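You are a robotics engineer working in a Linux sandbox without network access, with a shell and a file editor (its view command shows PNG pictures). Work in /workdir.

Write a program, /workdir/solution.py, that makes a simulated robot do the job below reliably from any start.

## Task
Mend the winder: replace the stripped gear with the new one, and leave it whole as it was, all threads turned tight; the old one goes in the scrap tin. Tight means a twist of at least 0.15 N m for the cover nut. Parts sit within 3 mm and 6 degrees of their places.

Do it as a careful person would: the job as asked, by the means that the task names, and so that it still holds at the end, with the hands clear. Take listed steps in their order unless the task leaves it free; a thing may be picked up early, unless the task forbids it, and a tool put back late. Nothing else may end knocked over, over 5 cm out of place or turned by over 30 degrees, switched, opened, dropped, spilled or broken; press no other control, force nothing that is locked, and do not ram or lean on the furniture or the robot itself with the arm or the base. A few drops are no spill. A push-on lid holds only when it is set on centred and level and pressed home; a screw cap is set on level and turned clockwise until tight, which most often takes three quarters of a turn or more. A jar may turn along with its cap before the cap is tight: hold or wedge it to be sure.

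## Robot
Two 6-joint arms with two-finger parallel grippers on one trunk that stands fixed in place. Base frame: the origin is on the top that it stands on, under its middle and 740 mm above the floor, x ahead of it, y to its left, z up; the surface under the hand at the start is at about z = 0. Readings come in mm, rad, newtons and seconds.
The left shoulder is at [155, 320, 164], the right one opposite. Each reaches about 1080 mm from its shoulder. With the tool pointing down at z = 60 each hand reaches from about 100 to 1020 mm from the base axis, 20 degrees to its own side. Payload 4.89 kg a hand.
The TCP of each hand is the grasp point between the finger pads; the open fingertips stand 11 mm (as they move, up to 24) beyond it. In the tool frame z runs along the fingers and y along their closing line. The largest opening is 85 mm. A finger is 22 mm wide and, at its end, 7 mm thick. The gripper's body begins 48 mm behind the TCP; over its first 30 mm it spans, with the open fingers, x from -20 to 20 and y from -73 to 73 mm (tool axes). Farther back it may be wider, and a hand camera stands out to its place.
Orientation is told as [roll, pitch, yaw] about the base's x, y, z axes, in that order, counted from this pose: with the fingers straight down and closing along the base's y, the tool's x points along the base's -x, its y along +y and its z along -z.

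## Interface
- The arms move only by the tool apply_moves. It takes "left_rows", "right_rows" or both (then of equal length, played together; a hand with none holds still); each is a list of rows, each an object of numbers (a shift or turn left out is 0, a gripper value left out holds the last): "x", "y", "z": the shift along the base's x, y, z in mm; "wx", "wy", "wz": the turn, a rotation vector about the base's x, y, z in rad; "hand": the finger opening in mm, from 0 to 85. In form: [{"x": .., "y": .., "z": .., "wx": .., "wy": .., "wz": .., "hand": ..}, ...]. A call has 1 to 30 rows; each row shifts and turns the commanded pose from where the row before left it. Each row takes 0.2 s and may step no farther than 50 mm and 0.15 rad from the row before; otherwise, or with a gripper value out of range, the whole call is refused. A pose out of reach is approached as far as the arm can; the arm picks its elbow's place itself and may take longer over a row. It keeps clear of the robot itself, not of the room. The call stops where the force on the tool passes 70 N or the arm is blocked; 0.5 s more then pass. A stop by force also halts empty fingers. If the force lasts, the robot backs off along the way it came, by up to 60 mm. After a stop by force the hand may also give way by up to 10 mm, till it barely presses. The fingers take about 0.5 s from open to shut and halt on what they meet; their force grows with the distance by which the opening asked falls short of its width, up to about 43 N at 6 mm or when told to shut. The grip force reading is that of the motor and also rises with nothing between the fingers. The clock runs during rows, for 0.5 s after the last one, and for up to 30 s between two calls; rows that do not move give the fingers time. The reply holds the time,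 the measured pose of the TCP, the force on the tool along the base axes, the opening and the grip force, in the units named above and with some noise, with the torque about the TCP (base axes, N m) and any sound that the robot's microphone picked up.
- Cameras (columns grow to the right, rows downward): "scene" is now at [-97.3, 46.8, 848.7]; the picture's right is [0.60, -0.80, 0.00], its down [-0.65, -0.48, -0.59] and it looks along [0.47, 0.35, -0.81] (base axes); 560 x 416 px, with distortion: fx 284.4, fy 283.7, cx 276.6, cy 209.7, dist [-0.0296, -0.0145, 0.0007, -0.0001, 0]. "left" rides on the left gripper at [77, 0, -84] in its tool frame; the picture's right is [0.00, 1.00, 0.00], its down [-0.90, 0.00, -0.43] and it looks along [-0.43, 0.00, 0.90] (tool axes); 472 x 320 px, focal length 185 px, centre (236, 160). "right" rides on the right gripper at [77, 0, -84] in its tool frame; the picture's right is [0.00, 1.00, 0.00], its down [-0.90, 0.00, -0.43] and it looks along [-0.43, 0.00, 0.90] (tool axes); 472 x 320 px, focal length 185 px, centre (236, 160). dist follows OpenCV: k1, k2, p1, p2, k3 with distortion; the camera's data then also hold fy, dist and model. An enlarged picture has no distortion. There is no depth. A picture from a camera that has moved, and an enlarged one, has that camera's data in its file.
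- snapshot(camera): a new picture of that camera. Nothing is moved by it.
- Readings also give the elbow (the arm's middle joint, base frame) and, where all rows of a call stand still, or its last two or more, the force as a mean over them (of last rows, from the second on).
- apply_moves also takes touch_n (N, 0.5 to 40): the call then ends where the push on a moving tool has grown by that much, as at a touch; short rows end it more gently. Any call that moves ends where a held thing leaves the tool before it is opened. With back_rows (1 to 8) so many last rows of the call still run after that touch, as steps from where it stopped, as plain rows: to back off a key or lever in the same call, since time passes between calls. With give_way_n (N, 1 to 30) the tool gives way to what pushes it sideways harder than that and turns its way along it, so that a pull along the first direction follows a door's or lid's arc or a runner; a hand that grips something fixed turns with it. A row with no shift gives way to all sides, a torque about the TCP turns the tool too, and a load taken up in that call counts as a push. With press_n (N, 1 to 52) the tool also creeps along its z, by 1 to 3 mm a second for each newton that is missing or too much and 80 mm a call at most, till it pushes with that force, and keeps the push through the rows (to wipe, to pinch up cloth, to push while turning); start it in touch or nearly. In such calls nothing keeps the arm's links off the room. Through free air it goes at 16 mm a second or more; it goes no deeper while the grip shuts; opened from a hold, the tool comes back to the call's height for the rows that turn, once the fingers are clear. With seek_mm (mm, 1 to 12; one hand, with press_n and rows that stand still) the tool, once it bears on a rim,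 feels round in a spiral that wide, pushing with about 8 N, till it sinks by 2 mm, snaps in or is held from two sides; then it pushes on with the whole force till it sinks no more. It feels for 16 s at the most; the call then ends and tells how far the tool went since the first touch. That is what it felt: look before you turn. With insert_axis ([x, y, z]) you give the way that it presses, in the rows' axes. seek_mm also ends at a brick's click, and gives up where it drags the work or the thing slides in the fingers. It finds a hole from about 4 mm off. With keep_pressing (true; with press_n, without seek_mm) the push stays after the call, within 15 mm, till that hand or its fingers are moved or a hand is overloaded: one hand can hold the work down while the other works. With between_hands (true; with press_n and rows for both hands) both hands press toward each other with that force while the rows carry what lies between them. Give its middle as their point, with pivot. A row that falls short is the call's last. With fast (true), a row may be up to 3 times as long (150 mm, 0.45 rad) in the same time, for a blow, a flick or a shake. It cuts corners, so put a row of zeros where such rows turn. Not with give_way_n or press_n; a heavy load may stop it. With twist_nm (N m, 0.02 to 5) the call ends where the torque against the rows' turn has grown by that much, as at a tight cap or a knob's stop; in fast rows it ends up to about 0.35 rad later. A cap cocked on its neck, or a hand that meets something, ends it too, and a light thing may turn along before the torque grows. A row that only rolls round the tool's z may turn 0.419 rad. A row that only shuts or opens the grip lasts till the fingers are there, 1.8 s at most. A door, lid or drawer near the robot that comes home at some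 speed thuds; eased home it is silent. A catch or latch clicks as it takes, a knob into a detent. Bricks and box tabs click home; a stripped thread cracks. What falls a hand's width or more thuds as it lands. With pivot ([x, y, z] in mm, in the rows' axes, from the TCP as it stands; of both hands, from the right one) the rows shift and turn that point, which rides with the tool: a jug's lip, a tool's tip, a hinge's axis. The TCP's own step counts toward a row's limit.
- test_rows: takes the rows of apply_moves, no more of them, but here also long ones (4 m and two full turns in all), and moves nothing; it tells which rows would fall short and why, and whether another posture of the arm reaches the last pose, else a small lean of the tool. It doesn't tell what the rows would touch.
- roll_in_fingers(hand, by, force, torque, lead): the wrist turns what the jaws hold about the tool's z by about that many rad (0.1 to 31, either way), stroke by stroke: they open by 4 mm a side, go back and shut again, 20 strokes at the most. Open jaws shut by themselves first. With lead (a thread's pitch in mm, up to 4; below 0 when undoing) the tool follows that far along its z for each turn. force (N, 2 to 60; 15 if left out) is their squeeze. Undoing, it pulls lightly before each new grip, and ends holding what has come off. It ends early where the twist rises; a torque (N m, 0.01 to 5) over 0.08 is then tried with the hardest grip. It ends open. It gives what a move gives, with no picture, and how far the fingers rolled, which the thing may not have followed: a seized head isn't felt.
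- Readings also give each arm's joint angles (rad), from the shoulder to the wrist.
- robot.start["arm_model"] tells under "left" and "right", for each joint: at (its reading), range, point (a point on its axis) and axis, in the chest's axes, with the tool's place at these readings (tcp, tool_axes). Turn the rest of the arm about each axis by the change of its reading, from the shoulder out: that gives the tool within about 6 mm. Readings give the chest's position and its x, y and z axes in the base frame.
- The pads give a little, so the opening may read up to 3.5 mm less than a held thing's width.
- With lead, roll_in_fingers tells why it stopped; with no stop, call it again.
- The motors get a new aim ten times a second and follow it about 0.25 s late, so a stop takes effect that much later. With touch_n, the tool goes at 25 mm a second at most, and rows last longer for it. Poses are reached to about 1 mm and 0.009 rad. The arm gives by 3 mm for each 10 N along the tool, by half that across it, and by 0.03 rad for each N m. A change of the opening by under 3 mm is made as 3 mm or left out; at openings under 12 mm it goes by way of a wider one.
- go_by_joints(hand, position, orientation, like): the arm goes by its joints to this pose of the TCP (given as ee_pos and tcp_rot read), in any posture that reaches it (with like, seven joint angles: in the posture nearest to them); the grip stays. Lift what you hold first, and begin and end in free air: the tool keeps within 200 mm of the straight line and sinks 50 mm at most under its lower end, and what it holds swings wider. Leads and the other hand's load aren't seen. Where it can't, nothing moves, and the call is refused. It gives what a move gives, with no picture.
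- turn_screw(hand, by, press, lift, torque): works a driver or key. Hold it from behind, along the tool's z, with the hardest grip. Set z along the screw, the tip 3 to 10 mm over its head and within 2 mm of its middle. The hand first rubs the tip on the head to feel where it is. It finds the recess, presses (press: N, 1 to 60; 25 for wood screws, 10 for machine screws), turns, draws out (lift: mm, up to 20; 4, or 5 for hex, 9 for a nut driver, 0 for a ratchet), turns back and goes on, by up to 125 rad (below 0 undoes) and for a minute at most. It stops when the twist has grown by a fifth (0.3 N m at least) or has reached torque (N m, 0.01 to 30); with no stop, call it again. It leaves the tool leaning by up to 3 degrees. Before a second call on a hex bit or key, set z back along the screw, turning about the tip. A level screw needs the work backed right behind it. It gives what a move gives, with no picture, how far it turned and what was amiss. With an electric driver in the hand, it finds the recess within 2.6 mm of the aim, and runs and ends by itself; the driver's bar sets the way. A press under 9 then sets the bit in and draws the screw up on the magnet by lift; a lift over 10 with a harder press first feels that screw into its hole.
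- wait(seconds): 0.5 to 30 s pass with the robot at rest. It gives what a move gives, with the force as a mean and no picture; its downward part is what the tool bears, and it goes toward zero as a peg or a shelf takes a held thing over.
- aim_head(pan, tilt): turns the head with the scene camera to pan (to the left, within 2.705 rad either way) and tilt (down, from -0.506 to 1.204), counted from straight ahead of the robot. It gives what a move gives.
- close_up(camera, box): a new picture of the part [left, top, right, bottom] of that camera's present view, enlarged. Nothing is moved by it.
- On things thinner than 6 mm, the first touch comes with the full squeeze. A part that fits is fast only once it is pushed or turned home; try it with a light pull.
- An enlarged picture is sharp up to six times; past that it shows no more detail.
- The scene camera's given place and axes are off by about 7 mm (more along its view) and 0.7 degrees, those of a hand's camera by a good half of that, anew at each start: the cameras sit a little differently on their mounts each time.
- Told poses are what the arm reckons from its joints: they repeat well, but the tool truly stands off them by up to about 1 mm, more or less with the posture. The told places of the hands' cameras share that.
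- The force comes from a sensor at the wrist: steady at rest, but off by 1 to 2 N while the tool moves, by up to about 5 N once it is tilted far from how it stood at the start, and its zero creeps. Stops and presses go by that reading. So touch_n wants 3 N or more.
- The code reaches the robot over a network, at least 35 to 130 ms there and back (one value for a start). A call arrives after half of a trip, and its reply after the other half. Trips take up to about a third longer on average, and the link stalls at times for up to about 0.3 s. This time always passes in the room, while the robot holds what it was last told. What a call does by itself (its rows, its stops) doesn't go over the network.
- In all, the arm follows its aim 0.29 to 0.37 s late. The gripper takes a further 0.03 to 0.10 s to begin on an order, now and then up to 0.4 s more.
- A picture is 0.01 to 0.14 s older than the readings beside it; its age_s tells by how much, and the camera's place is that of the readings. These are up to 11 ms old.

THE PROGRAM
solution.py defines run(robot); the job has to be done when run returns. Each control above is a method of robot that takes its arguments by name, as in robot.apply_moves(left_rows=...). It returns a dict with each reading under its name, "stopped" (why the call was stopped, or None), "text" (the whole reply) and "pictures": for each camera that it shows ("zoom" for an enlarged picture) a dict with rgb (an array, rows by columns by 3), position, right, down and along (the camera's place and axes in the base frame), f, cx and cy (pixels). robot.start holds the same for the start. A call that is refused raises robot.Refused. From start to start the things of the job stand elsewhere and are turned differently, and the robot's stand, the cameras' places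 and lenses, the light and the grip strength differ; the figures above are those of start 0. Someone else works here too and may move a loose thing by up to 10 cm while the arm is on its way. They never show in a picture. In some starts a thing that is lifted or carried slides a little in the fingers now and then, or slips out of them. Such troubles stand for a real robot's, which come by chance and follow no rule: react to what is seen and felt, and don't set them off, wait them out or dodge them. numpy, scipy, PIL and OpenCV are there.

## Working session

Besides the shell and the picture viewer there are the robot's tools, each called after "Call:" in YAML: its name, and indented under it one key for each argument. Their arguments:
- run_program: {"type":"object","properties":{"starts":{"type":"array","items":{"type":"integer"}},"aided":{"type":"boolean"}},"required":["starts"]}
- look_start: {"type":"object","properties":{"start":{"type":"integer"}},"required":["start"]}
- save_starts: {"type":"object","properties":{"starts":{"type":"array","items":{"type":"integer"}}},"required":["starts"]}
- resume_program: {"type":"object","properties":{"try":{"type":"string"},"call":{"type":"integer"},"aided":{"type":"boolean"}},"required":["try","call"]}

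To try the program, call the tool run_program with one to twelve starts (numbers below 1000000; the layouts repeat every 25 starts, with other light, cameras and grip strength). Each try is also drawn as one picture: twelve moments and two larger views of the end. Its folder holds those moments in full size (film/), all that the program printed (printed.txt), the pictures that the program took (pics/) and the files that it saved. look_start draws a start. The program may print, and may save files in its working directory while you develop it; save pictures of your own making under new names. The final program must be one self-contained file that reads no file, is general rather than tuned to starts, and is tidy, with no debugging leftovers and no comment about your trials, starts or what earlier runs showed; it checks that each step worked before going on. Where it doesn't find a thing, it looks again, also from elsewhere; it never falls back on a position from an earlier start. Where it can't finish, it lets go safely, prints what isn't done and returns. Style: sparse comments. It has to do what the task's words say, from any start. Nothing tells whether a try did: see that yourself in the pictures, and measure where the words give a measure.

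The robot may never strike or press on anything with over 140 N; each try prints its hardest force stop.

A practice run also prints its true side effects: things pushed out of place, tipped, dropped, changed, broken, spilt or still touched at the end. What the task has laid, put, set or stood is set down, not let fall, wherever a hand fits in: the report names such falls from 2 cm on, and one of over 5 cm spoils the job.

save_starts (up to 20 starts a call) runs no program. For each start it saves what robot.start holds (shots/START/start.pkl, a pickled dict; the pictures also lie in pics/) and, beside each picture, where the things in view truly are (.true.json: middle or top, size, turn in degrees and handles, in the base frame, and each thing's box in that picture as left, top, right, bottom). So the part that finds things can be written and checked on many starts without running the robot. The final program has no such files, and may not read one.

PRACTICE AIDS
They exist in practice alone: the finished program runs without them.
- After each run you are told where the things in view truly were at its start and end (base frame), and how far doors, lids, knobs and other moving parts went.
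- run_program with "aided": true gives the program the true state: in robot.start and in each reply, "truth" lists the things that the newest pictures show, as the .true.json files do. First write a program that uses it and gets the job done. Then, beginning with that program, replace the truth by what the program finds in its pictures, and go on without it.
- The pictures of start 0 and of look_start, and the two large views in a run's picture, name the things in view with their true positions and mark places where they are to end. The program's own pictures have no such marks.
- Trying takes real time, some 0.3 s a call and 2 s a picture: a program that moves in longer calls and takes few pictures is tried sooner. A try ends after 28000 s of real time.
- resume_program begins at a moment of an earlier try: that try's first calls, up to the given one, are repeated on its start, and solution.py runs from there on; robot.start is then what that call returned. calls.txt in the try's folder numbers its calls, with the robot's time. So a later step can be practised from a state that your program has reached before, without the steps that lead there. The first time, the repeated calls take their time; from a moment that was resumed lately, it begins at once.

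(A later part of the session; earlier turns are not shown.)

```bash
cd /workdir; for n in "ball winder" " gear \[" "scrap tin" "leaflet" ; do grep "$n" all_truth.txt | grep -v stripped; done; cut -d'[' -f1 all_truth.txt | grep -v == | sort | uniq -c; grep -v == all_truth.txt | awk -F'[][]' '{print $1,$4}' | sort | uniq -c
```

```text
    ball winder [310.0, 235.0, 55.0] [271.0, 140.0, 111.0] -90.0 [0.0, 111.0]
    ball winder [310.0, 185.0, 55.0] [271.0, 140.0, 111.0] -90.0 [0.0, 111.0]
    ball winder [260.0, 235.0, 55.0] [271.0, 140.0, 111.0] -90.0 [0.0, 111.0]
    ball winder [310.0, 185.0, 55.0] [271.0, 140.0, 111.0] -90.0 [0.0, 111.0]
    ball winder [310.0, 185.0, 55.0] [271.0, 140.0, 111.0] -90.0 [0.0, 111.0]
    ball winder [310.0, 135.0, 55.0] [271.0, 140.0, 111.0] -90.0 [0.0, 111.0]
    ball winder [310.0, 185.0, 55.0] [271.0, 140.0, 111.0] -90.0 [0.0, 111.0]
    ball winder [260.0, 235.0, 55.0] [271.0, 140.0, 111.0] -90.0 [0.0, 111.0]
    ball winder [310.0, 235.0, 55.0] [271.0, 140.0, 111.0] -90.0 [0.0, 111.0]
    ball winder [260.0, 235.0, 55.0] [271.0, 140.0, 111.0] -90.0 [0.0, 111.0]
    ball winder [260.0, 235.0, 55.0] [271.0, 140.0, 111.0] -90.0 [0.0, 111.0]
    ball winder [310.0, 235.0, 55.0] [271.0, 140.0, 111.0] -90.0 [0.0, 111.0]
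    ball winder [260.0, 235.0, 55.0] [271.0, 140.0, 111.0] -90.0 [0.0, 111.0]
    ball winder [310.0, 185.0, 55.0] [271.0, 140.0, 111.0] -90.0 [0.0, 111.0]
    ball winder [310.0, 185.0, 55.0] [271.0, 140.0, 111.0] -90.0 [0.0, 111.0]
    ball winder [310.0, 185.0, 55.0] [271.0, 140.0, 111.0] -90.0 [0.0, 111.0]
    ball winder [310.0, 185.0, 55.0] [271.0, 140.0, 111.0] -90.0 [0.0, 111.0]
    ball winder [310.0, 185.0, 55.0] [271.0, 140.0, 111.0] -90.0 [0.0, 111.0]
    ball winder [310.0, 185.0, 55.0] [271.0, 140.0, 111.0] -90.0 [0.0, 111.0]
    ball winder [310.0, 185.0, 55.0] [271.0, 140.0, 111.0] -90.0 [0.0, 111.0]
    ball winder [310.0, 185.0, 55.0] [271.0, 140.0, 111.0] -90.0 [0.0, 111.0]
    ball winder [310.0, 135.0, 55.0] [271.0, 140.0, 111.0] -90.0 [0.0, 111.0]
    ball winder [310.0, 185.0, 55.0] [271.0, 140.0, 111.0] -90.0 [0.0, 111.0]
    ball winder [310.0, 235.0, 55.0] [271.0, 140.0, 111.0] -90.0 [0.0, 111.0]
    ball winder [310.0, 185.0, 55.0] [271.0, 140.0, 111.0] -90.0 [0.0, 111.0]
    gear [363.0, 36.0, 11.0] [49.0, 49.0, 22.0] 36.0 [0.0, 22.0]
    gear [452.0, 129.0, 11.0] [49.0, 49.0, 22.0] -147.0 [0.0, 22.0]
    gear [387.0, 176.0, 11.0] [49.0, 49.0, 22.0] -85.0 [0.0, 22.0]
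    gear [172.0, 91.0, 11.0] [49.0, 49.0, 22.0] 41.0 [0.0, 22.0]
    gear [149.0, 106.0, 11.0] [49.0, 49.0, 22.0] -179.0 [0.0, 22.0]
    gear [181.0, -79.0, 11.0] [49.0, 49.0, 22.0] 135.0 [0.0, 22.0]
    gear [117.0, 106.0, 11.0] [49.0, 49.0, 22.0] 65.0 [0.0, 22.0]
    gear [402.0, 89.0, 11.0] [49.0, 49.0, 22.0] -173.0 [0.0, 22.0]
    gear [277.0, 18.0, 11.0] [49.0, 49.0, 22.0] -109.0 [0.0, 22.0]
    gear [153.0, -7.0, 11.0] [49.0, 49.0, 22.0] 17.0 [0.0, 22.0]
    gear [411.0, 150.0, 11.0] [49.0, 49.0, 22.0] -135.0 [0.0, 22.0]
    gear [319.0, 34.0, 11.0] [49.0, 49.0, 22.0] 54.0 [0.0, 22.0]
    gear [359.0, 36.0, 11.0] [49.0, 49.0, 22.0] -49.0 [0.0, 22.0]
    gear [241.0, -91.0, 11.0] [49.0, 49.0, 22.0] 15.0 [0.0, 22.0]
    gear [142.0, 258.0, 11.0] [49.0, 49.0, 22.0] 67.0 [0.0, 22.0]
    gear [429.0, 72.0, 11.0] [49.0, 49.0, 22.0] -74.0 [0.0, 22.0]
    gear [209.0, -7.0, 11.0] [49.0, 49.0, 22.0] -34.0 [0.0, 22.0]
    gear [439.0, 154.0, 11.0] [49.0, 49.0, 22.0] -75.0 [0.0, 22.0]
    gear [191.0, -56.0, 11.0] [49.0, 49.0, 22.0] -155.0 [0.0, 22.0]
    gear [116.0, -29.0, 11.0] [49.0, 49.0, 22.0] -169.0 [0.0, 22.0]
    gear [253.0, -64.0, 11.0] [49.0, 49.0, 22.0] 119.0 [0.0, 22.0]
    gear [105.0, 27.0, 11.0] [49.0, 49.0, 22.0] 99.0 [0.0, 22.0]
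    gear [457.0, 154.0, 11.0] [49.0, 49.0, 22.0] -12.0 [0.0, 22.0]
    gear [176.0, 161.0, 11.0] [49.0, 49.0, 22.0] -150.0 [0.0, 22.0]
    gear [82.0, 195.0, 11.0] [49.0, 49.0, 22.0] -124.0 [0.0, 22.0]
    scrap tin [346.0, 542.0, 12.0] [120.0, 100.0, 24.0] -62.0 [0.0, 24.0]
    scrap tin [316.0, 507.0, 12.0] [120.0, 100.0, 24.0] -118.0 [0.0, 24.0]
    scrap tin [355.0, 493.0, 12.0] [120.0, 100.0, 24.0] -121.0 [0.0, 24.0]
    scrap tin [411.0, 450.0, 12.0] [120.0, 100.0, 24.0] -61.0 [0.0, 24.0]
    scrap tin [228.0, 450.0, 12.0] [120.0, 100.0, 24.0] -91.0 [0.0, 24.0]
    scrap tin [365.0, 361.0, 12.0] [120.0, 100.0, 24.0] -83.0 [0.0, 24.0]
    scrap tin [304.0, 471.0, 12.0] [120.0, 100.0, 24.0] -108.0 [0.0, 24.0]
    scrap tin [274.0, 520.0, 12.0] [120.0, 100.0, 24.0] -80.0 [0.0, 24.0]
    scrap tin [346.0, 498.0, 12.0] [120.0, 100.0, 24.0] -52.0 [0.0, 24.0]
    scrap tin [340.0, 473.0, 12.0] [120.0, 100.0, 24.0] -50.0 [0.0, 24.0]
    scrap tin [389.0, 516.0, 12.0] [120.0, 100.0, 24.0] -88.0 [0.0, 24.0]
    scrap tin [263.0, 483.0, 12.0] [120.0, 100.0, 24.0] -98.0 [0.0, 24.0]
    scrap tin [250.0, 402.0, 12.0] [120.0, 100.0, 24.0] -98.0 [0.0, 24.0]
    scrap tin [451.0, 415.0, 12.0] [120.0, 100.0, 24.0] -111.0 [0.0, 24.0]
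    scrap tin [293.0, 491.0, 12.0] [120.0, 100.0, 24.0] -54.0 [0.0, 24.0]
    scrap tin [423.0, 439.0, 12.0] [120.0, 100.0, 24.0] -60.0 [0.0, 24.0]
    scrap tin [381.0, 460.0, 12.0] [120.0, 100.0, 24.0] -60.0 [0.0, 24.0]
    scrap tin [429.0, 433.0, 12.0] [120.0, 100.0, 24.0] -65.0 [0.0, 24.0]
    scrap tin [242.0, 415.0, 12.0] [120.0, 100.0, 24.0] -93.0 [0.0, 24.0]
    scrap tin [400.0, 496.0, 12.0] [120.0, 100.0, 24.0] -75.0 [0.0, 24.0]
    scrap tin [292.0, 409.0, 12.0] [120.0, 100.0, 24.0] -113.0 [0.0, 24.0]
    scrap tin [275.0, 458.0, 12.0] [120.0, 100.0, 24.0] -86.0 [0.0, 24.0]
    scrap tin [388.0, 562.0, 12.0] [120.0, 100.0, 24.0] -79.0 [0.0, 24.0]
    scrap tin [326.0, 523.0, 12.0] [120.0, 100.0, 24.0] -89.0 [0.0, 24.0]
    leaflet [632.0, 275.0, 133.0] [420.0, 193.0, 265.0] -92.0 [0.0, 265.0]
    leaflet [639.0, 132.0, 133.0] [420.0, 193.0, 265.0] -88.0 [0.0, 265.0]
    leaflet [553.0, 263.0, 133.0] [420.0, 193.0, 265.0] -88.0 [0.0, 265.0]
    leaflet [626.0, 176.0, 133.0] [420.0, 193.0, 265.0] -89.0 [0.0, 265.0]
    leaflet [628.0, 140.0, 133.0] [420.0, 193.0, 265.0] -84.0 [0.0, 265.0]
    leaflet [634.0, 183.0, 133.0] [420.0, 193.0, 265.0] -88.0 [0.0, 265.0]
    leaflet [606.0, 177.0, 133.0] [420.0, 193.0, 265.0] -81.0 [0.0, 265.0]
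    leaflet [590.0, 236.0, 133.0] [420.0, 193.0, 265.0] -85.0 [0.0, 265.0]
    leaflet [575.0, 261.0, 133.0] [420.0, 193.0, 265.0] -70.0 [0.0, 265.0]
    leaflet [550.0, 265.0, 133.0] [420.0, 193.0, 265.0] -89.0 [0.0, 265.0]
    leaflet [589.0, 292.0, 133.0] [420.0, 193.0, 265.0] -92.0 [0.0, 265.0]
    leaflet [585.0, 102.0, 133.0] [420.0, 193.0, 265.0] -74.0 [0.0, 265.0]
    leaflet [564.0, 282.0, 133.0] [420.0, 193.0, 265.0] -92.0 [0.0, 265.0]
    leaflet [580.0, 189.0, 133.0] [420.0, 193.0, 265.0] -75.0 [0.0, 265.0]
    leaflet [623.0, 73.0, 133.0] [420.0, 193.0, 265.0] -93.0 [0.0, 265.0]
    leaflet [581.0, 263.0, 133.0] [420.0, 193.0, 265.0] -90.0 [0.0, 265.0]
    leaflet [611.0, 93.0, 133.0] [420.0, 193.0, 265.0] -83.0 [0.0, 265.0]
    leaflet [615.0, 115.0, 133.0] [420.0, 193.0, 265.0] -84.0 [0.0, 265.0]
    leaflet [666.0, 156.0, 133.0] [420.0, 193.0, 265.0] -91.0 [0.0, 265.0]
    leaflet [574.0, 253.0, 133.0] [420.0, 193.0, 265.0] -100.0 [0.0, 265.0]
    leaflet [630.0, 223.0, 133.0] [420.0, 193.0, 265.0] -98.0 [0.0, 265.0]
    leaflet [576.0, 190.0, 133.0] [420.0, 193.0, 265.0] -76.0 [0.0, 265.0]
    leaflet [627.0, 81.0, 133.0] [420.0, 193.0, 265.0] -93.0 [0.0, 265.0]
    leaflet [628.0, 195.0, 133.0] [420.0, 193.0, 265.0] -96.0 [0.0, 265.0]
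    leaflet [635.0, 214.0, 133.0] [420.0, 193.0, 265.0] -89.0 [0.0, 265.0]
     25     ball winder 
     50     cover nut 
     25     crank wheel 
     25     gear 
     25     gear cover 
     25     leaflet 
     23     practice yarn 
     24     scrap tin 
     15     spares box 
     16     spindle pinion 
     23     stripped gear 
     25     winding core 
     25     ball winder  271.0, 140.0, 111.0
     50     cover nut  27.0, 26.0, 20.0
     25     crank wheel  109.0, 109.0, 52.0
     25     gear  49.0, 49.0, 22.0
     25     gear cover  77.0, 136.0, 23.0
     25     leaflet  420.0, 193.0, 265.0
     23     practice yarn  83.0, 120.0, 87.0
     24     scrap tin  120.0, 100.0, 24.0
     15     spares box  170.0, 115.0, 120.0
     16     spindle pinion  29.0, 28.0, 46.0
     23     stripped gear  49.0, 49.0, 22.0
     25     winding core  56.0, 56.0, 78.0
```

View /workdir/pics/m0.png

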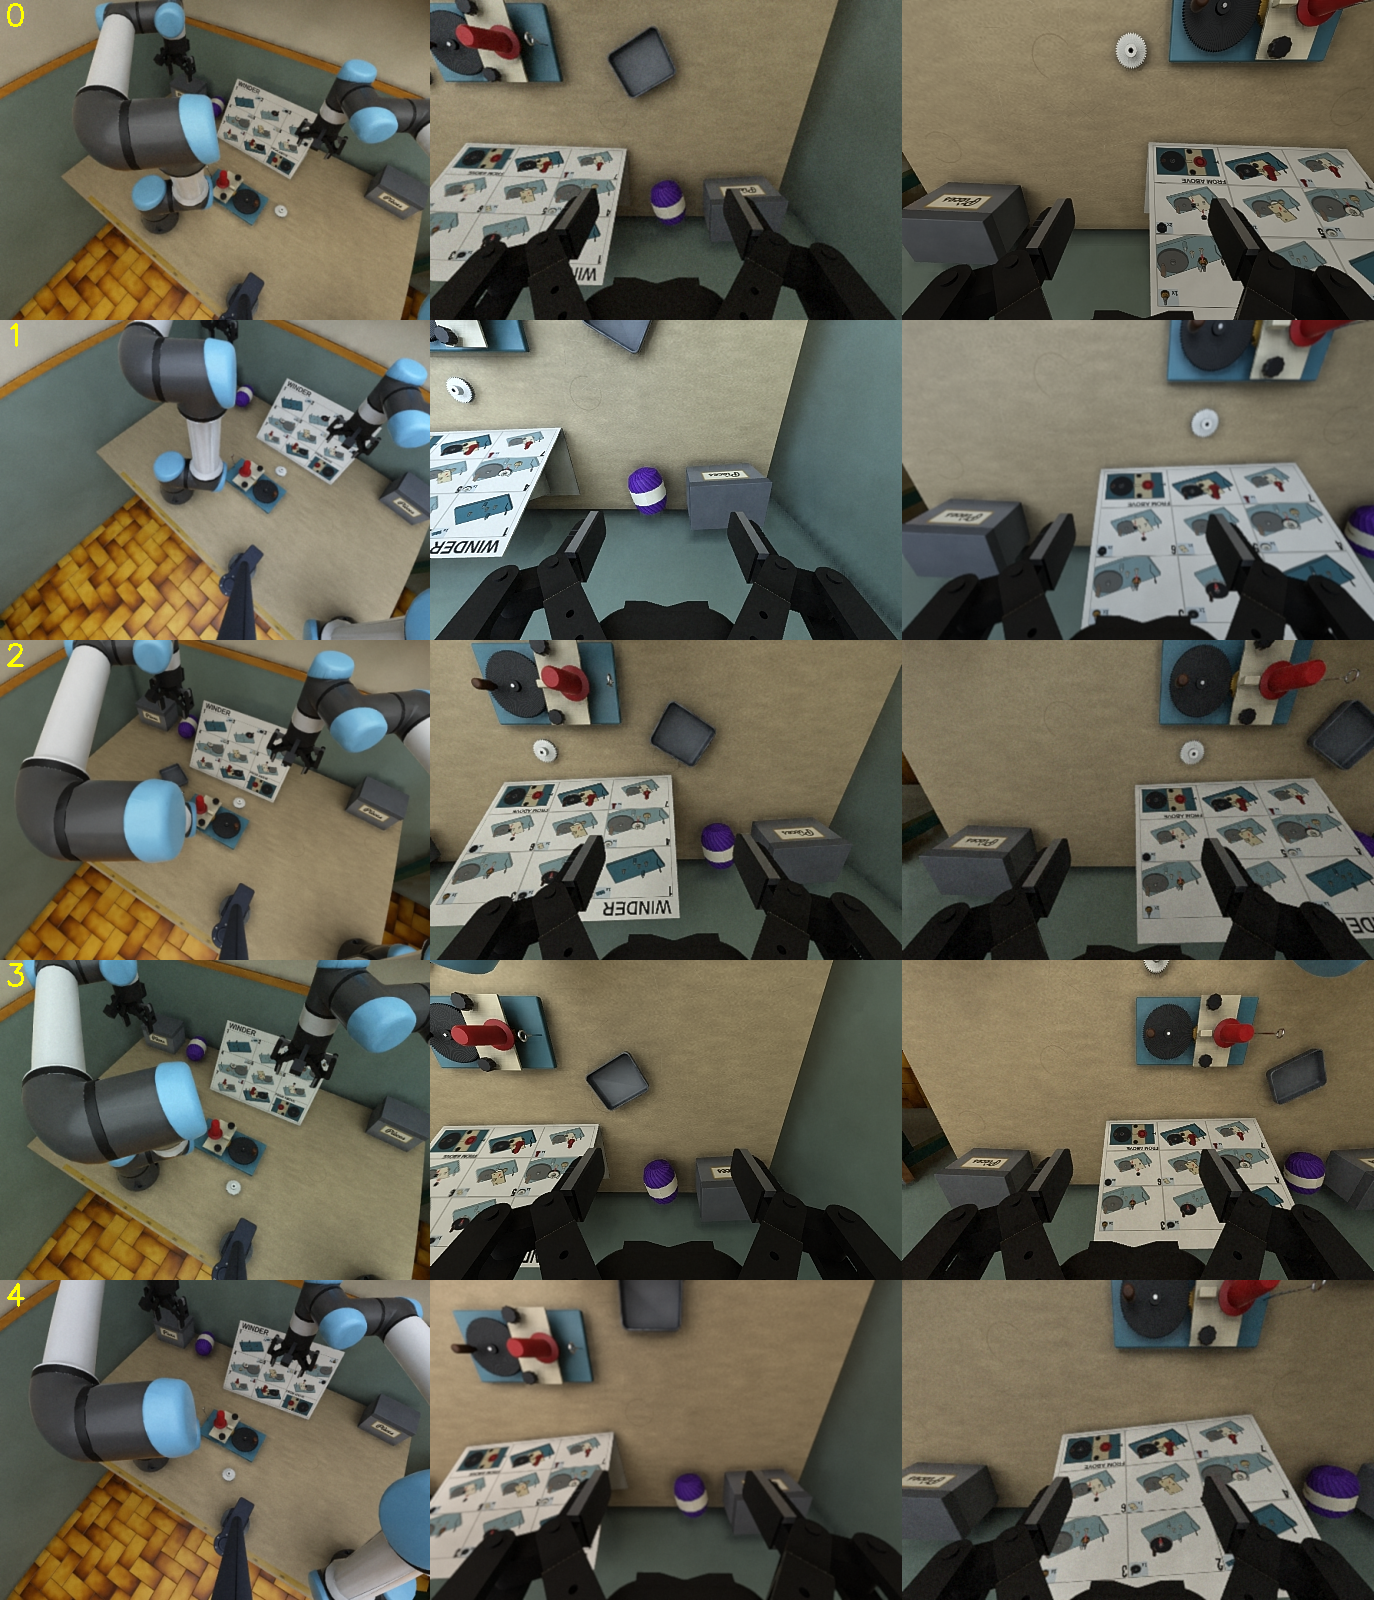

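View /workdir/pics/m1.png

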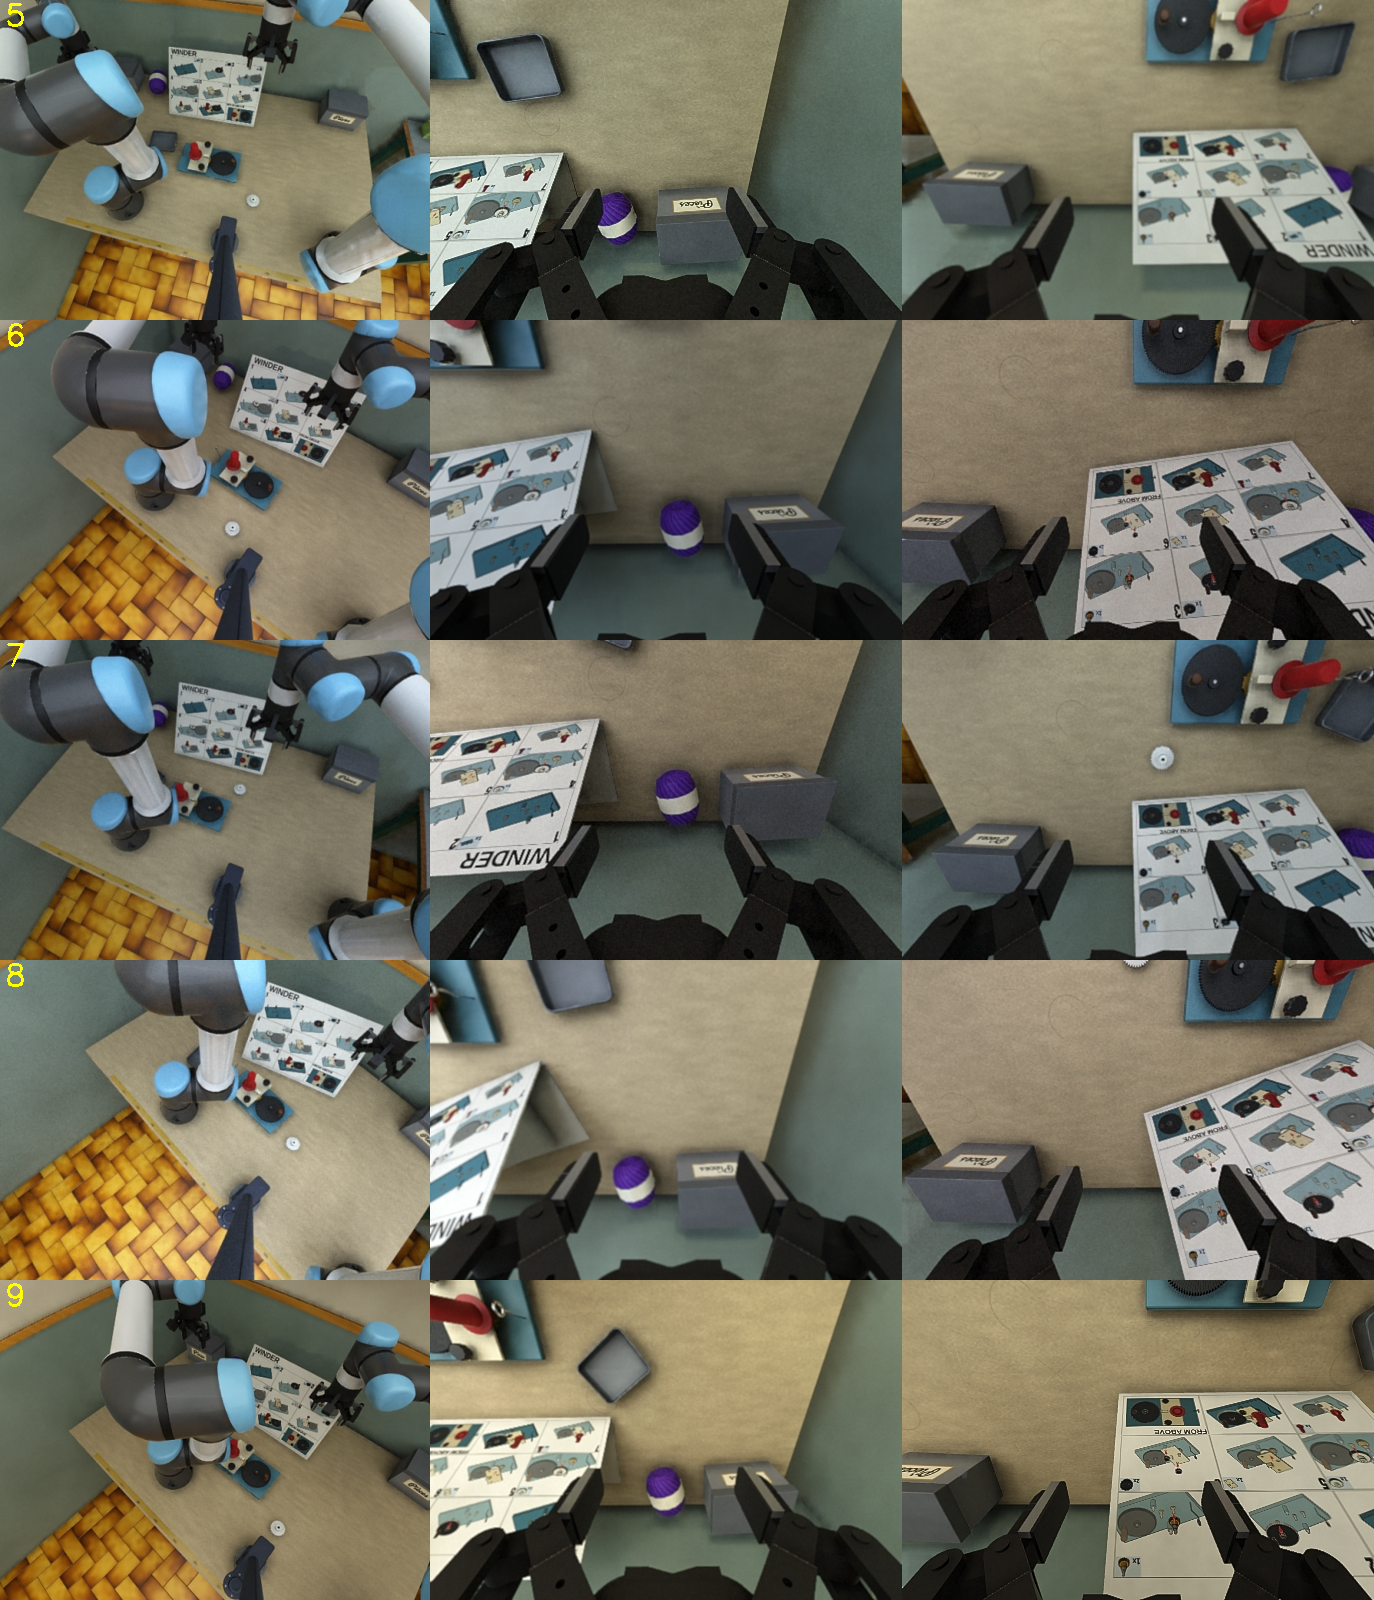

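```bash
cd /workdir; cat > solution.py <<'EOF'
import numpy as np, cv2
from scipy.spatial.transform import Rotation as Rot
def save(n,p): cv2.imwrite(n+'.png',p['rgb'][:,:,::-1])
def run(robot):
    r=robot.close_up(camera='scene',box=[215,55,355,170]); print(r['text']); print({k:(v['rgb'].shape,v['f']) for k,v in r['pictures'].items()})
    # right hand: look at the leaflet
    p=np.array(robot.start['right_ee_pos'])
    tgt=np.array([480,183,330.])
    d=tgt-p; n=6
    r=robot.apply_moves(right_rows=[dict(x=d[0]/n,y=d[1]/n,z=d[2]/n,wy=-0.4/n) for i in range(n)])
    print(r['text']); print(r.keys(), r['pictures'].keys())
    r=robot.snapshot(camera='right')
    for i in range(3):
        for j in range(3):
            r=robot.close_up(camera='right',box=[80+100*j,0+80*i,80+100*j+120,0+80*i+100])
EOF
```

```text
(no output)
```

Call:
run_program:
  starts: [5]

```text
start 5: the program ran to its end; ended at 3 s after 12 calls; force stops 0; side effects: none; picture: runs/004_start5/film.png
truly, at the start (base frame, mm): crank wheel middle [310.0, 70.0, 46.0], turned -90.0 degrees; gear middle [181.0, -79.0, 11.0], turned 135.0 degrees; gear cover middle [310.0, 167.0, 55.0], turned -90.0 degrees; cover nut middle [256.0, 150.0, 58.0], turned -90.0 degrees; cover nut middle [364.0, 150.0, 58.0], turned -90.0 degrees; winding core middle [310.0, 190.0, 91.0], turned -90.0 degrees; stripped gear middle [310.0, 150.0, 31.0], turned -90.0 degrees; scrap tin top [365.0, 361.0, 4.0], turned -83.0 degrees; spares box middle [690.0, 690.0, 60.0], turned -86.0 degrees; practice yarn middle [690.0, 500.0, 44.0], turned -76.0 degrees; leaflet middle [634.0, 183.0, 133.0], turned -88.0 degrees; scrap tin middle [365.0, 361.0, 12.0], turned -83.0 degrees; ball winder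 middle [310.0, 135.0, 55.0], turned -90.0 degrees
truly, at the end (base frame, mm): crank wheel middle [310.0, 70.0, 46.0], turned -90.0 degrees; gear middle [181.0, -79.0, 11.0], turned 135.0 degrees; gear cover middle [310.0, 167.0, 55.0], turned -90.0 degrees; cover nut middle [256.0, 150.0, 58.0], turned -90.0 degrees; cover nut middle [364.0, 150.0, 58.0], turned -90.0 degrees; winding core middle [310.0, 190.0, 91.0], turned -90.0 degrees; scrap tin top [365.0, 361.0, 4.0], turned -83.0 degrees; leaflet middle [634.0, 183.0, 133.0], turned -88.0 degrees; spares box middle [690.0, 690.0, 60.0], turned -86.0 degrees; ball winder middle [310.0, 135.0, 55.0], turned -90.0 degrees; practice yarn middle [690.0, 500.0, 44.0], turned -76.0 degrees; scrap tin middle [365.0, 361.0, 12.0], turned -83.0 degrees
3.51 times; it has an f, cx and cy of its own
{'zoom': ((414, 560, 3), 971.0)}
clock: 2.0
left_ee_pos: [448.8, 616.8, 301.5]
left_tcp_rot: [0.0, -0.003, -0.002]
left_force: [0.4, -0.2, -0.2]
left_moment: [0.03, 0.06, 0.0]
left_finger_gap: 85.2
left_grasp_force: 0.0
left_joint angles: [-0.782, -0.18, 0.0, 1.85, 1.672, 1.569, -0.785]
left_elbow: [10.9, 361.0, 582.1]
right_ee_pos: [479.8, 182.7, 329.6]
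right_tcp_rot: [-0.002, -0.398, -0.005]
right_force: [-0.5, -0.7, -0.6]
right_moment: [0.1, -0.13, 0.05]
right_finger_gap: 85.2
right_grasp_force: 0.1
right_joint angles: [0.88, 0.45, 0.0, 1.171, 1.878, 1.876, 0.845]
right_elbow: [171.9, -273.3, 547.0]
right joints allow a turn about the tool's z of: [2.094, -3.84]
chest position: [-0.0, -0.0, 164.0]
chest axes: [[1.0, 0.0001, 0.0], [-0.0001, 1.0, 0.0], [0.0, 0.0, 1.0]]
head pan, tilt: [0.232, 1.096]
dict_keys(['stopped', 'text', 'clock', 'left_ee_pos', 'left_tcp_rot', 'left_force', 'left_moment', 'left_finger_gap', 'left_grasp_force', 'left_joint angles', 'left_elbow', 'right_ee_pos', 'right_tcp_rot', 'right_force', 'right_moment', 'right_finger_gap', 'right_grasp_force', 'right_joint angles', 'right_elbow', "right joints allow a turn about the tool's z of", 'chest position', 'chest axes', 'head pan, tilt', 'pictures']) dict_keys([])
```

```bash
cd /workdir; ls -R runs/004_start5; cat runs/004_start5/calls.txt; cat runs/004_start5/printed.txt | head -30
```

```text
runs/004_start5:
calls.txt
film
film.png
pics
printed.txt
solution.py

runs/004_start5/film:
00_0s.png
01_0s.png
02_0s.png
03_0s.png
04_0s.png
05_0s.png
06_3s.png
07_3s.png
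08_3s.png
09_3s.png
10_3s.png
11_3s.png

runs/004_start5/pics:
000_left.json
000_left.png
000_right.json
000_right.png
000_scene.json
000_scene.png
001_zoom.json
001_zoom.png
003_right.json
003_right.png
004_zoom.json
004_zoom.png
005_zoom.json
005_zoom.png
006_zoom.json
006_zoom.png
007_zoom.json
007_zoom.png
008_zoom.json
008_zoom.png
009_zoom.json
009_zoom.png
010_zoom.json
010_zoom.png
011_zoom.json
011_zoom.png
012_zoom.json
012_zoom.png
1 0.1 s close_up
2 2.0 s apply_moves
3 2.1 s snapshot
4 2.3 s close_up
5 2.4 s close_up
6 2.5 s close_up
7 2.6 s close_up
8 2.7 s close_up
9 2.8 s close_up
10 2.9 s close_up
11 3.0 s close_up
12 3.1 s close_up
3.51 times; it has an f, cx and cy of its own
{'zoom': ((414, 560, 3), 971.0)}
clock: 2.0
left_ee_pos: [448.8, 616.8, 301.5]
left_tcp_rot: [0.0, -0.003, -0.002]
left_force: [0.4, -0.2, -0.2]
left_moment: [0.03, 0.06, 0.0]
left_finger_gap: 85.2
left_grasp_force: 0.0
left_joint angles: [-0.782, -0.18, 0.0, 1.85, 1.672, 1.569, -0.785]
left_elbow: [10.9, 361.0, 582.1]
right_ee_pos: [479.8, 182.7, 329.6]
right_tcp_rot: [-0.002, -0.398, -0.005]
right_force: [-0.5, -0.7, -0.6]
right_moment: [0.1, -0.13, 0.05]
right_finger_gap: 85.2
right_grasp_force: 0.1
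right_joint angles: [0.88, 0.45, 0.0, 1.171, 1.878, 1.876, 0.845]
right_elbow: [171.9, -273.3, 547.0]
right joints allow a turn about the tool's z of: [2.094, -3.84]
chest position: [-0.0, -0.0, 164.0]
chest axes: [[1.0, 0.0001, 0.0], [-0.0001, 1.0, 0.0], [0.0, 0.0, 1.0]]
head pan, tilt: [0.232, 1.096]
dict_keys(['stopped', 'text', 'clock', 'left_ee_pos', 'left_tcp_rot', 'left_force', 'left_moment', 'left_finger_gap', 'left_grasp_force', 'left_joint angles', 'left_elbow', 'right_ee_pos', 'right_tcp_rot', 'right_force', 'right_moment', 'right_finger_gap', 'right_grasp_force', 'right_joint angles', 'right_elbow', "right joints allow a turn about the tool's z of", 'chest position', 'chest axes', 'head pan, tilt', 'pictures']) dict_keys([])
```

View /workdir/runs/004_start5/pics/001_zoom.png

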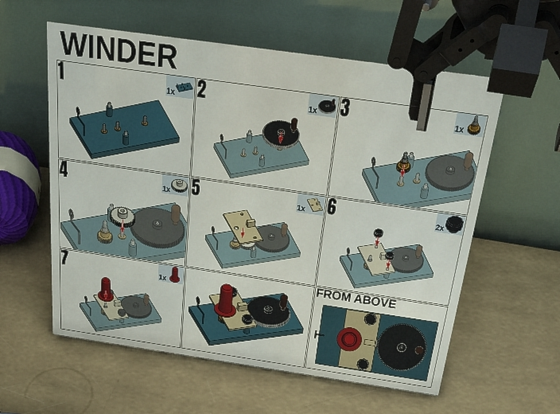

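```bash
cd /workdir; python3 -c "
import cv2,numpy as np
ims=[cv2.imread(f'runs/004_start5/pics/{i:03d}_zoom.png') for i in range(4,13)]
print([i.shape for i in ims])
m=np.vstack([np.hstack(ims[i*3:i*3+3]) for i in range(3)])
cv2.imwrite('pics/a.png',m[::-1,::-1])
"
```

```text
[(320, 472, 3), (320, 472, 3), (320, 472, 3), (320, 472, 3), (320, 472, 3), (320, 472, 3), (320, 472, 3), (320, 472, 3), (320, 472, 3)]
```

View /workdir/pics/a.png

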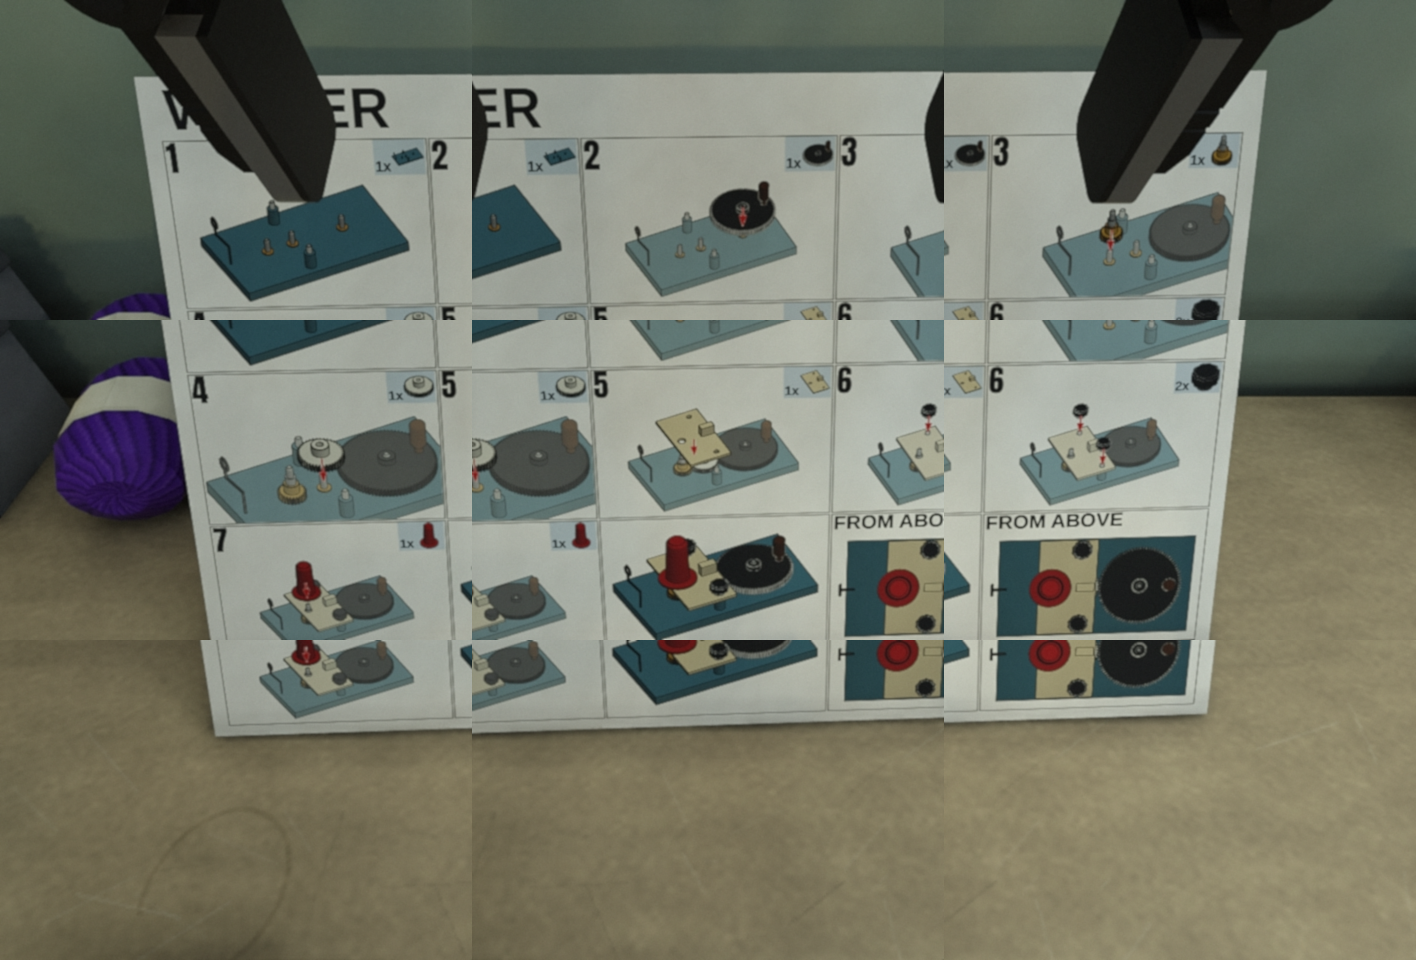

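```bash
mkdir -p /workdir/dev; cd /workdir; cat > dev/lib0.py <<'EOF'
import numpy as np, cv2, math
from scipy.spatial.transform import Rotation as Rot
np.set_printoptions(precision=2,suppress=True,linewidth=200)
DOWN=np.diag([-1.,1.,-1.])
def rot(rpy): return Rot.from_euler('xyz',rpy).as_matrix()
class Arm:
    def __init__(s,robot,side):
        s.robot=robot; s.side=side; s.r=robot.start
    def g(s,k): return np.array(s.r[s.side+'_'+k])
    @property
    def p(s): return s.g('ee_pos')
    @property
    def R(s): return rot(s.g('tcp_rot'))
    def show(s,tag=''):
        print(tag,'t',s.r['clock'],'p',s.p,'rpy',np.round(s.g('tcp_rot'),3).tolist(),'F',s.g('force'),'M',s.g('moment'),'gap',s.g('finger_gap'),'gf',s.g('grasp_force'),'stop',s.r['stopped'])
        for l in s.r['text'].split('\n'):
            if not l.startswith(('left_','right_','clock','chest','head pan','left joints','right joints')): print('     |',l)
    def rows(s,rows,**k):
        s.r=s.robot.apply_moves(**{s.side+'_rows':rows},**k); return s.r
    def go(s,p=None,rpy=None,hand=None,step=40,still=0,**k):
        d=np.zeros(3) if p is None else np.array(p,float)-s.p
        w=np.zeros(3) if rpy is None else Rot.from_matrix(rot(rpy)@s.R.T).as_rotvec()
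        n=max(1,math.ceil(np.linalg.norm(d)/step),math.ceil(np.linalg.norm(w)/0.14))
        row=dict(zip(('x','y','z','wx','wy','wz'),[float(v) for v in np.r_[d,w]/n]))
        if hand is not None: row['hand']=hand
        rows=[dict(row) for i in range(n)]+[{'x':0}]*still
        for i in range(0,len(rows),30): s.rows(rows[i:i+30],**k)
        return s.r
    def grip(s,w): return s.rows([{'hand':w}])
    def snap(s): return s.robot.snapshot(camera=s.side)['pictures'][s.side]
    def zoom(s,P,z=4):
        Rt=s.R@DOWN; c=s.p+Rt@[77,0,-84]
        v=Rt.T@(np.array(P)-c)
        x,y,d=v[1],v@[-.904,0,-.428],v@[-.428,0,.904]
        u,v=236+185*x/d,160+185*y/d
        w,h=236/z,160/z
        u=min(max(u,w),472-w); v=min(max(v,h),320-h)
        return s.robot.close_up(camera=s.side,box=[u-w,v-h,u+w,v+h])['pictures']['zoom']
def truth(r,name): return [t for t in r['truth'] if t['name']==name and 'centre' in t]
EOF
cat > dev/e1.py <<'EOF'
def run(robot):
    L=Arm(robot,'left'); R=Arm(robot,'right')
    R.go([480,183,330],[0,-.4,0])
    for P in ([182,112,242,153],[230,112,290,153],[130,112,190,153],[230,72,290,113],[182,72,242,113],[130,72,190,113],[275,150,335,191],[130,150,190,191]):
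        robot.close_up(camera='right',box=[P[0]-0,P[1]+0,P[2]+18,P[3]+12])
    R.go([400,-250,350],[0,0,0])
    L.go([390,150,300],[0,0,0]); L.show()
    L.go([390,150,170],[0,0,0]); L.show()
    L.snap(); L.zoom([310,160,50],2); L.zoom([364,150,60],6); L.zoom([310,190,130],5);L.zoom([310,140,60],5)
    L.go([230,150,170]); L.go([200,150,100],[0,-.5,0]); L.show()
    L.snap(); L.zoom([310,160,50],3)
    L.go([200,150,60],[0,-.9,0]); L.show()
    L.snap(); L.zoom([310,160,50],3)
EOF
cat dev/lib0.py dev/e1.py > solution.py
cat > dev/mont.py <<'EOF'
import sys,cv2,numpy as np,glob
def mont(files,cols=3,out='/workdir/pics/a.png',flip=False,scale=1):
    ims=[]
    for f in files:
        im=cv2.imread(f)
        if flip: im=im[::-1,::-1]
        im=cv2.resize(im,(int(472*scale),int(320*scale)),interpolation=cv2.INTER_AREA).copy()
        cv2.putText(im,f.split('/')[-1][:-4],(3,14),0,.5,(0,255,255),1)
        ims.append(im)
    while len(ims)%cols: ims.append(np.zeros_like(ims[0]))
    cv2.imwrite(out,np.vstack([np.hstack(ims[i:i+cols]) for i in range(0,len(ims),cols)]))
if __name__=='__main__':
    d=glob.glob('/workdir/runs/%03d_*'%int(sys.argv[1]))[0]
    fs=sorted(glob.glob(d+'/pics/*.png'))
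    a,b=int(sys.argv[2]),int(sys.argv[3])
    fs=[f for f in fs if a<=int(f.split('/')[-1].split('_')[0])<=b]
    print(len(fs))
    mont(fs,cols=int(sys.argv[4]) if len(sys.argv)>4 else 3,scale=float(sys.argv[5]) if len(sys.argv)>5 else 1,out=sys.argv[6] if len(sys.argv)>6 else '/workdir/pics/a.png')
EOF
```

```text
(no output)
```

Call:
run_program:
  starts: [5]
  aided: true

```text
start 5: the program ran to its end; ended at 17 s after 24 calls; force stops 0; side effects: none; picture: runs/005_start5/film.png
truly, at the start (base frame, mm): crank wheel middle [310.0, 70.0, 46.0], turned -90.0 degrees; gear middle [181.0, -79.0, 11.0], turned 135.0 degrees; gear cover middle [310.0, 167.0, 55.0], turned -90.0 degrees; cover nut middle [256.0, 150.0, 58.0], turned -90.0 degrees; cover nut middle [364.0, 150.0, 58.0], turned -90.0 degrees; winding core middle [310.0, 190.0, 91.0], turned -90.0 degrees; stripped gear middle [310.0, 150.0, 31.0], turned -90.0 degrees; scrap tin top [365.0, 361.0, 4.0], turned -83.0 degrees; spares box middle [690.0, 690.0, 60.0], turned -86.0 degrees; practice yarn middle [690.0, 500.0, 44.0], turned -76.0 degrees; leaflet middle [634.0, 183.0, 133.0], turned -88.0 degrees; scrap tin middle [365.0, 361.0, 12.0], turned -83.0 degrees; ball winder middle [310.0, 135.0, 55.0], turned -90.0 degrees
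truly, at the end (base frame, mm): crank wheel middle [310.0, 70.0, 46.0], turned -90.0 degrees; spindle pinion middle [310.0, 190.0, 43.0], turned -90.0 degrees; gear middle [181.0, -79.0, 11.0], turned 135.0 degrees; gear cover middle [310.0, 167.0, 55.0], turned -90.0 degrees; cover nut middle [256.0, 150.0, 58.0], turned -90.0 degrees; cover nut middle [364.0, 150.0, 58.0], turned -90.0 degrees; winding core middle [310.0, 190.0, 91.0], turned -90.0 degrees; stripped gear middle [310.0, 150.0, 31.0], turned -90.0 degrees; scrap tin top [365.0, 361.0, 4.0], turned -83.0 degrees; ball winder middle [310.0, 135.0, 55.0], turned -90.0 degrees; scrap tin middle [365.0, 361.0, 12.0], turned -83.0 degrees; leaflet middle [634.0, 183.0, 133.0], turned -88.0 degrees; spares box middle [690.0, -420.0, 60.0], turned -93.0 degrees
 t 9.4 p [389.4 149.8 300.1] rpy [-0.001, -0.001, -0.002] F [0.5 0.2 0.8] M [-0.03  0.08  0.  ] gap 85.2 gf 0.2 stop None
 t 11.0 p [390.9 149.7 170.3] rpy [0.002, -0.001, -0.002] F [0.4 0.5 1. ] M [-0.09  0.06  0.02] gap 85.2 gf 0.0 stop None
 t 14.9 p [199.6 149.5 100.1] rpy [-0.005, -0.497, 0.004] F [ 0.4 -0.1  0.8] M [0.04 0.12 0.  ] gap 85.2 gf 0.0 stop None
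 t 16.5 p [200.5 150.4  73.2] rpy [-0.002, -0.763, 0.004] F [-1.1 -0.3  0.4] M [ 0.07 -0.03  0.04] gap 85.2 gf 0.0 stop None
     | left hand out of reach, approached as far as the arm can: row 3 (row 3: the arm would meet the robot's body; short by 13.0 mm and 0.14 rad)
```

```bash
cd /workdir; python3 -c "
import sys; sys.path.insert(0,'dev')
from mont import *
fs=sorted(glob.glob('runs/005_start5/pics/*.png'))
print(fs)
mont(fs[3:11],flip=True,out='pics/a.png'); mont(fs[11:],out='pics/b.png')
"
```

```text
['runs/005_start5/pics/000_left.png', 'runs/005_start5/pics/000_right.png', 'runs/005_start5/pics/000_scene.png', 'runs/005_start5/pics/002_zoom.png', 'runs/005_start5/pics/003_zoom.png', 'runs/005_start5/pics/004_zoom.png', 'runs/005_start5/pics/005_zoom.png', 'runs/005_start5/pics/006_zoom.png', 'runs/005_start5/pics/007_zoom.png', 'runs/005_start5/pics/008_zoom.png', 'runs/005_start5/pics/009_zoom.png', 'runs/005_start5/pics/014_left.png', 'runs/005_start5/pics/015_zoom.png', 'runs/005_start5/pics/017_zoom.png', 'runs/005_start5/pics/018_zoom.png', 'runs/005_start5/pics/019_zoom.png', 'runs/005_start5/pics/022_left.png', 'runs/005_start5/pics/023_zoom.png', 'runs/005_start5/pics/026_left.png', 'runs/005_start5/pics/027_zoom.png']
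```

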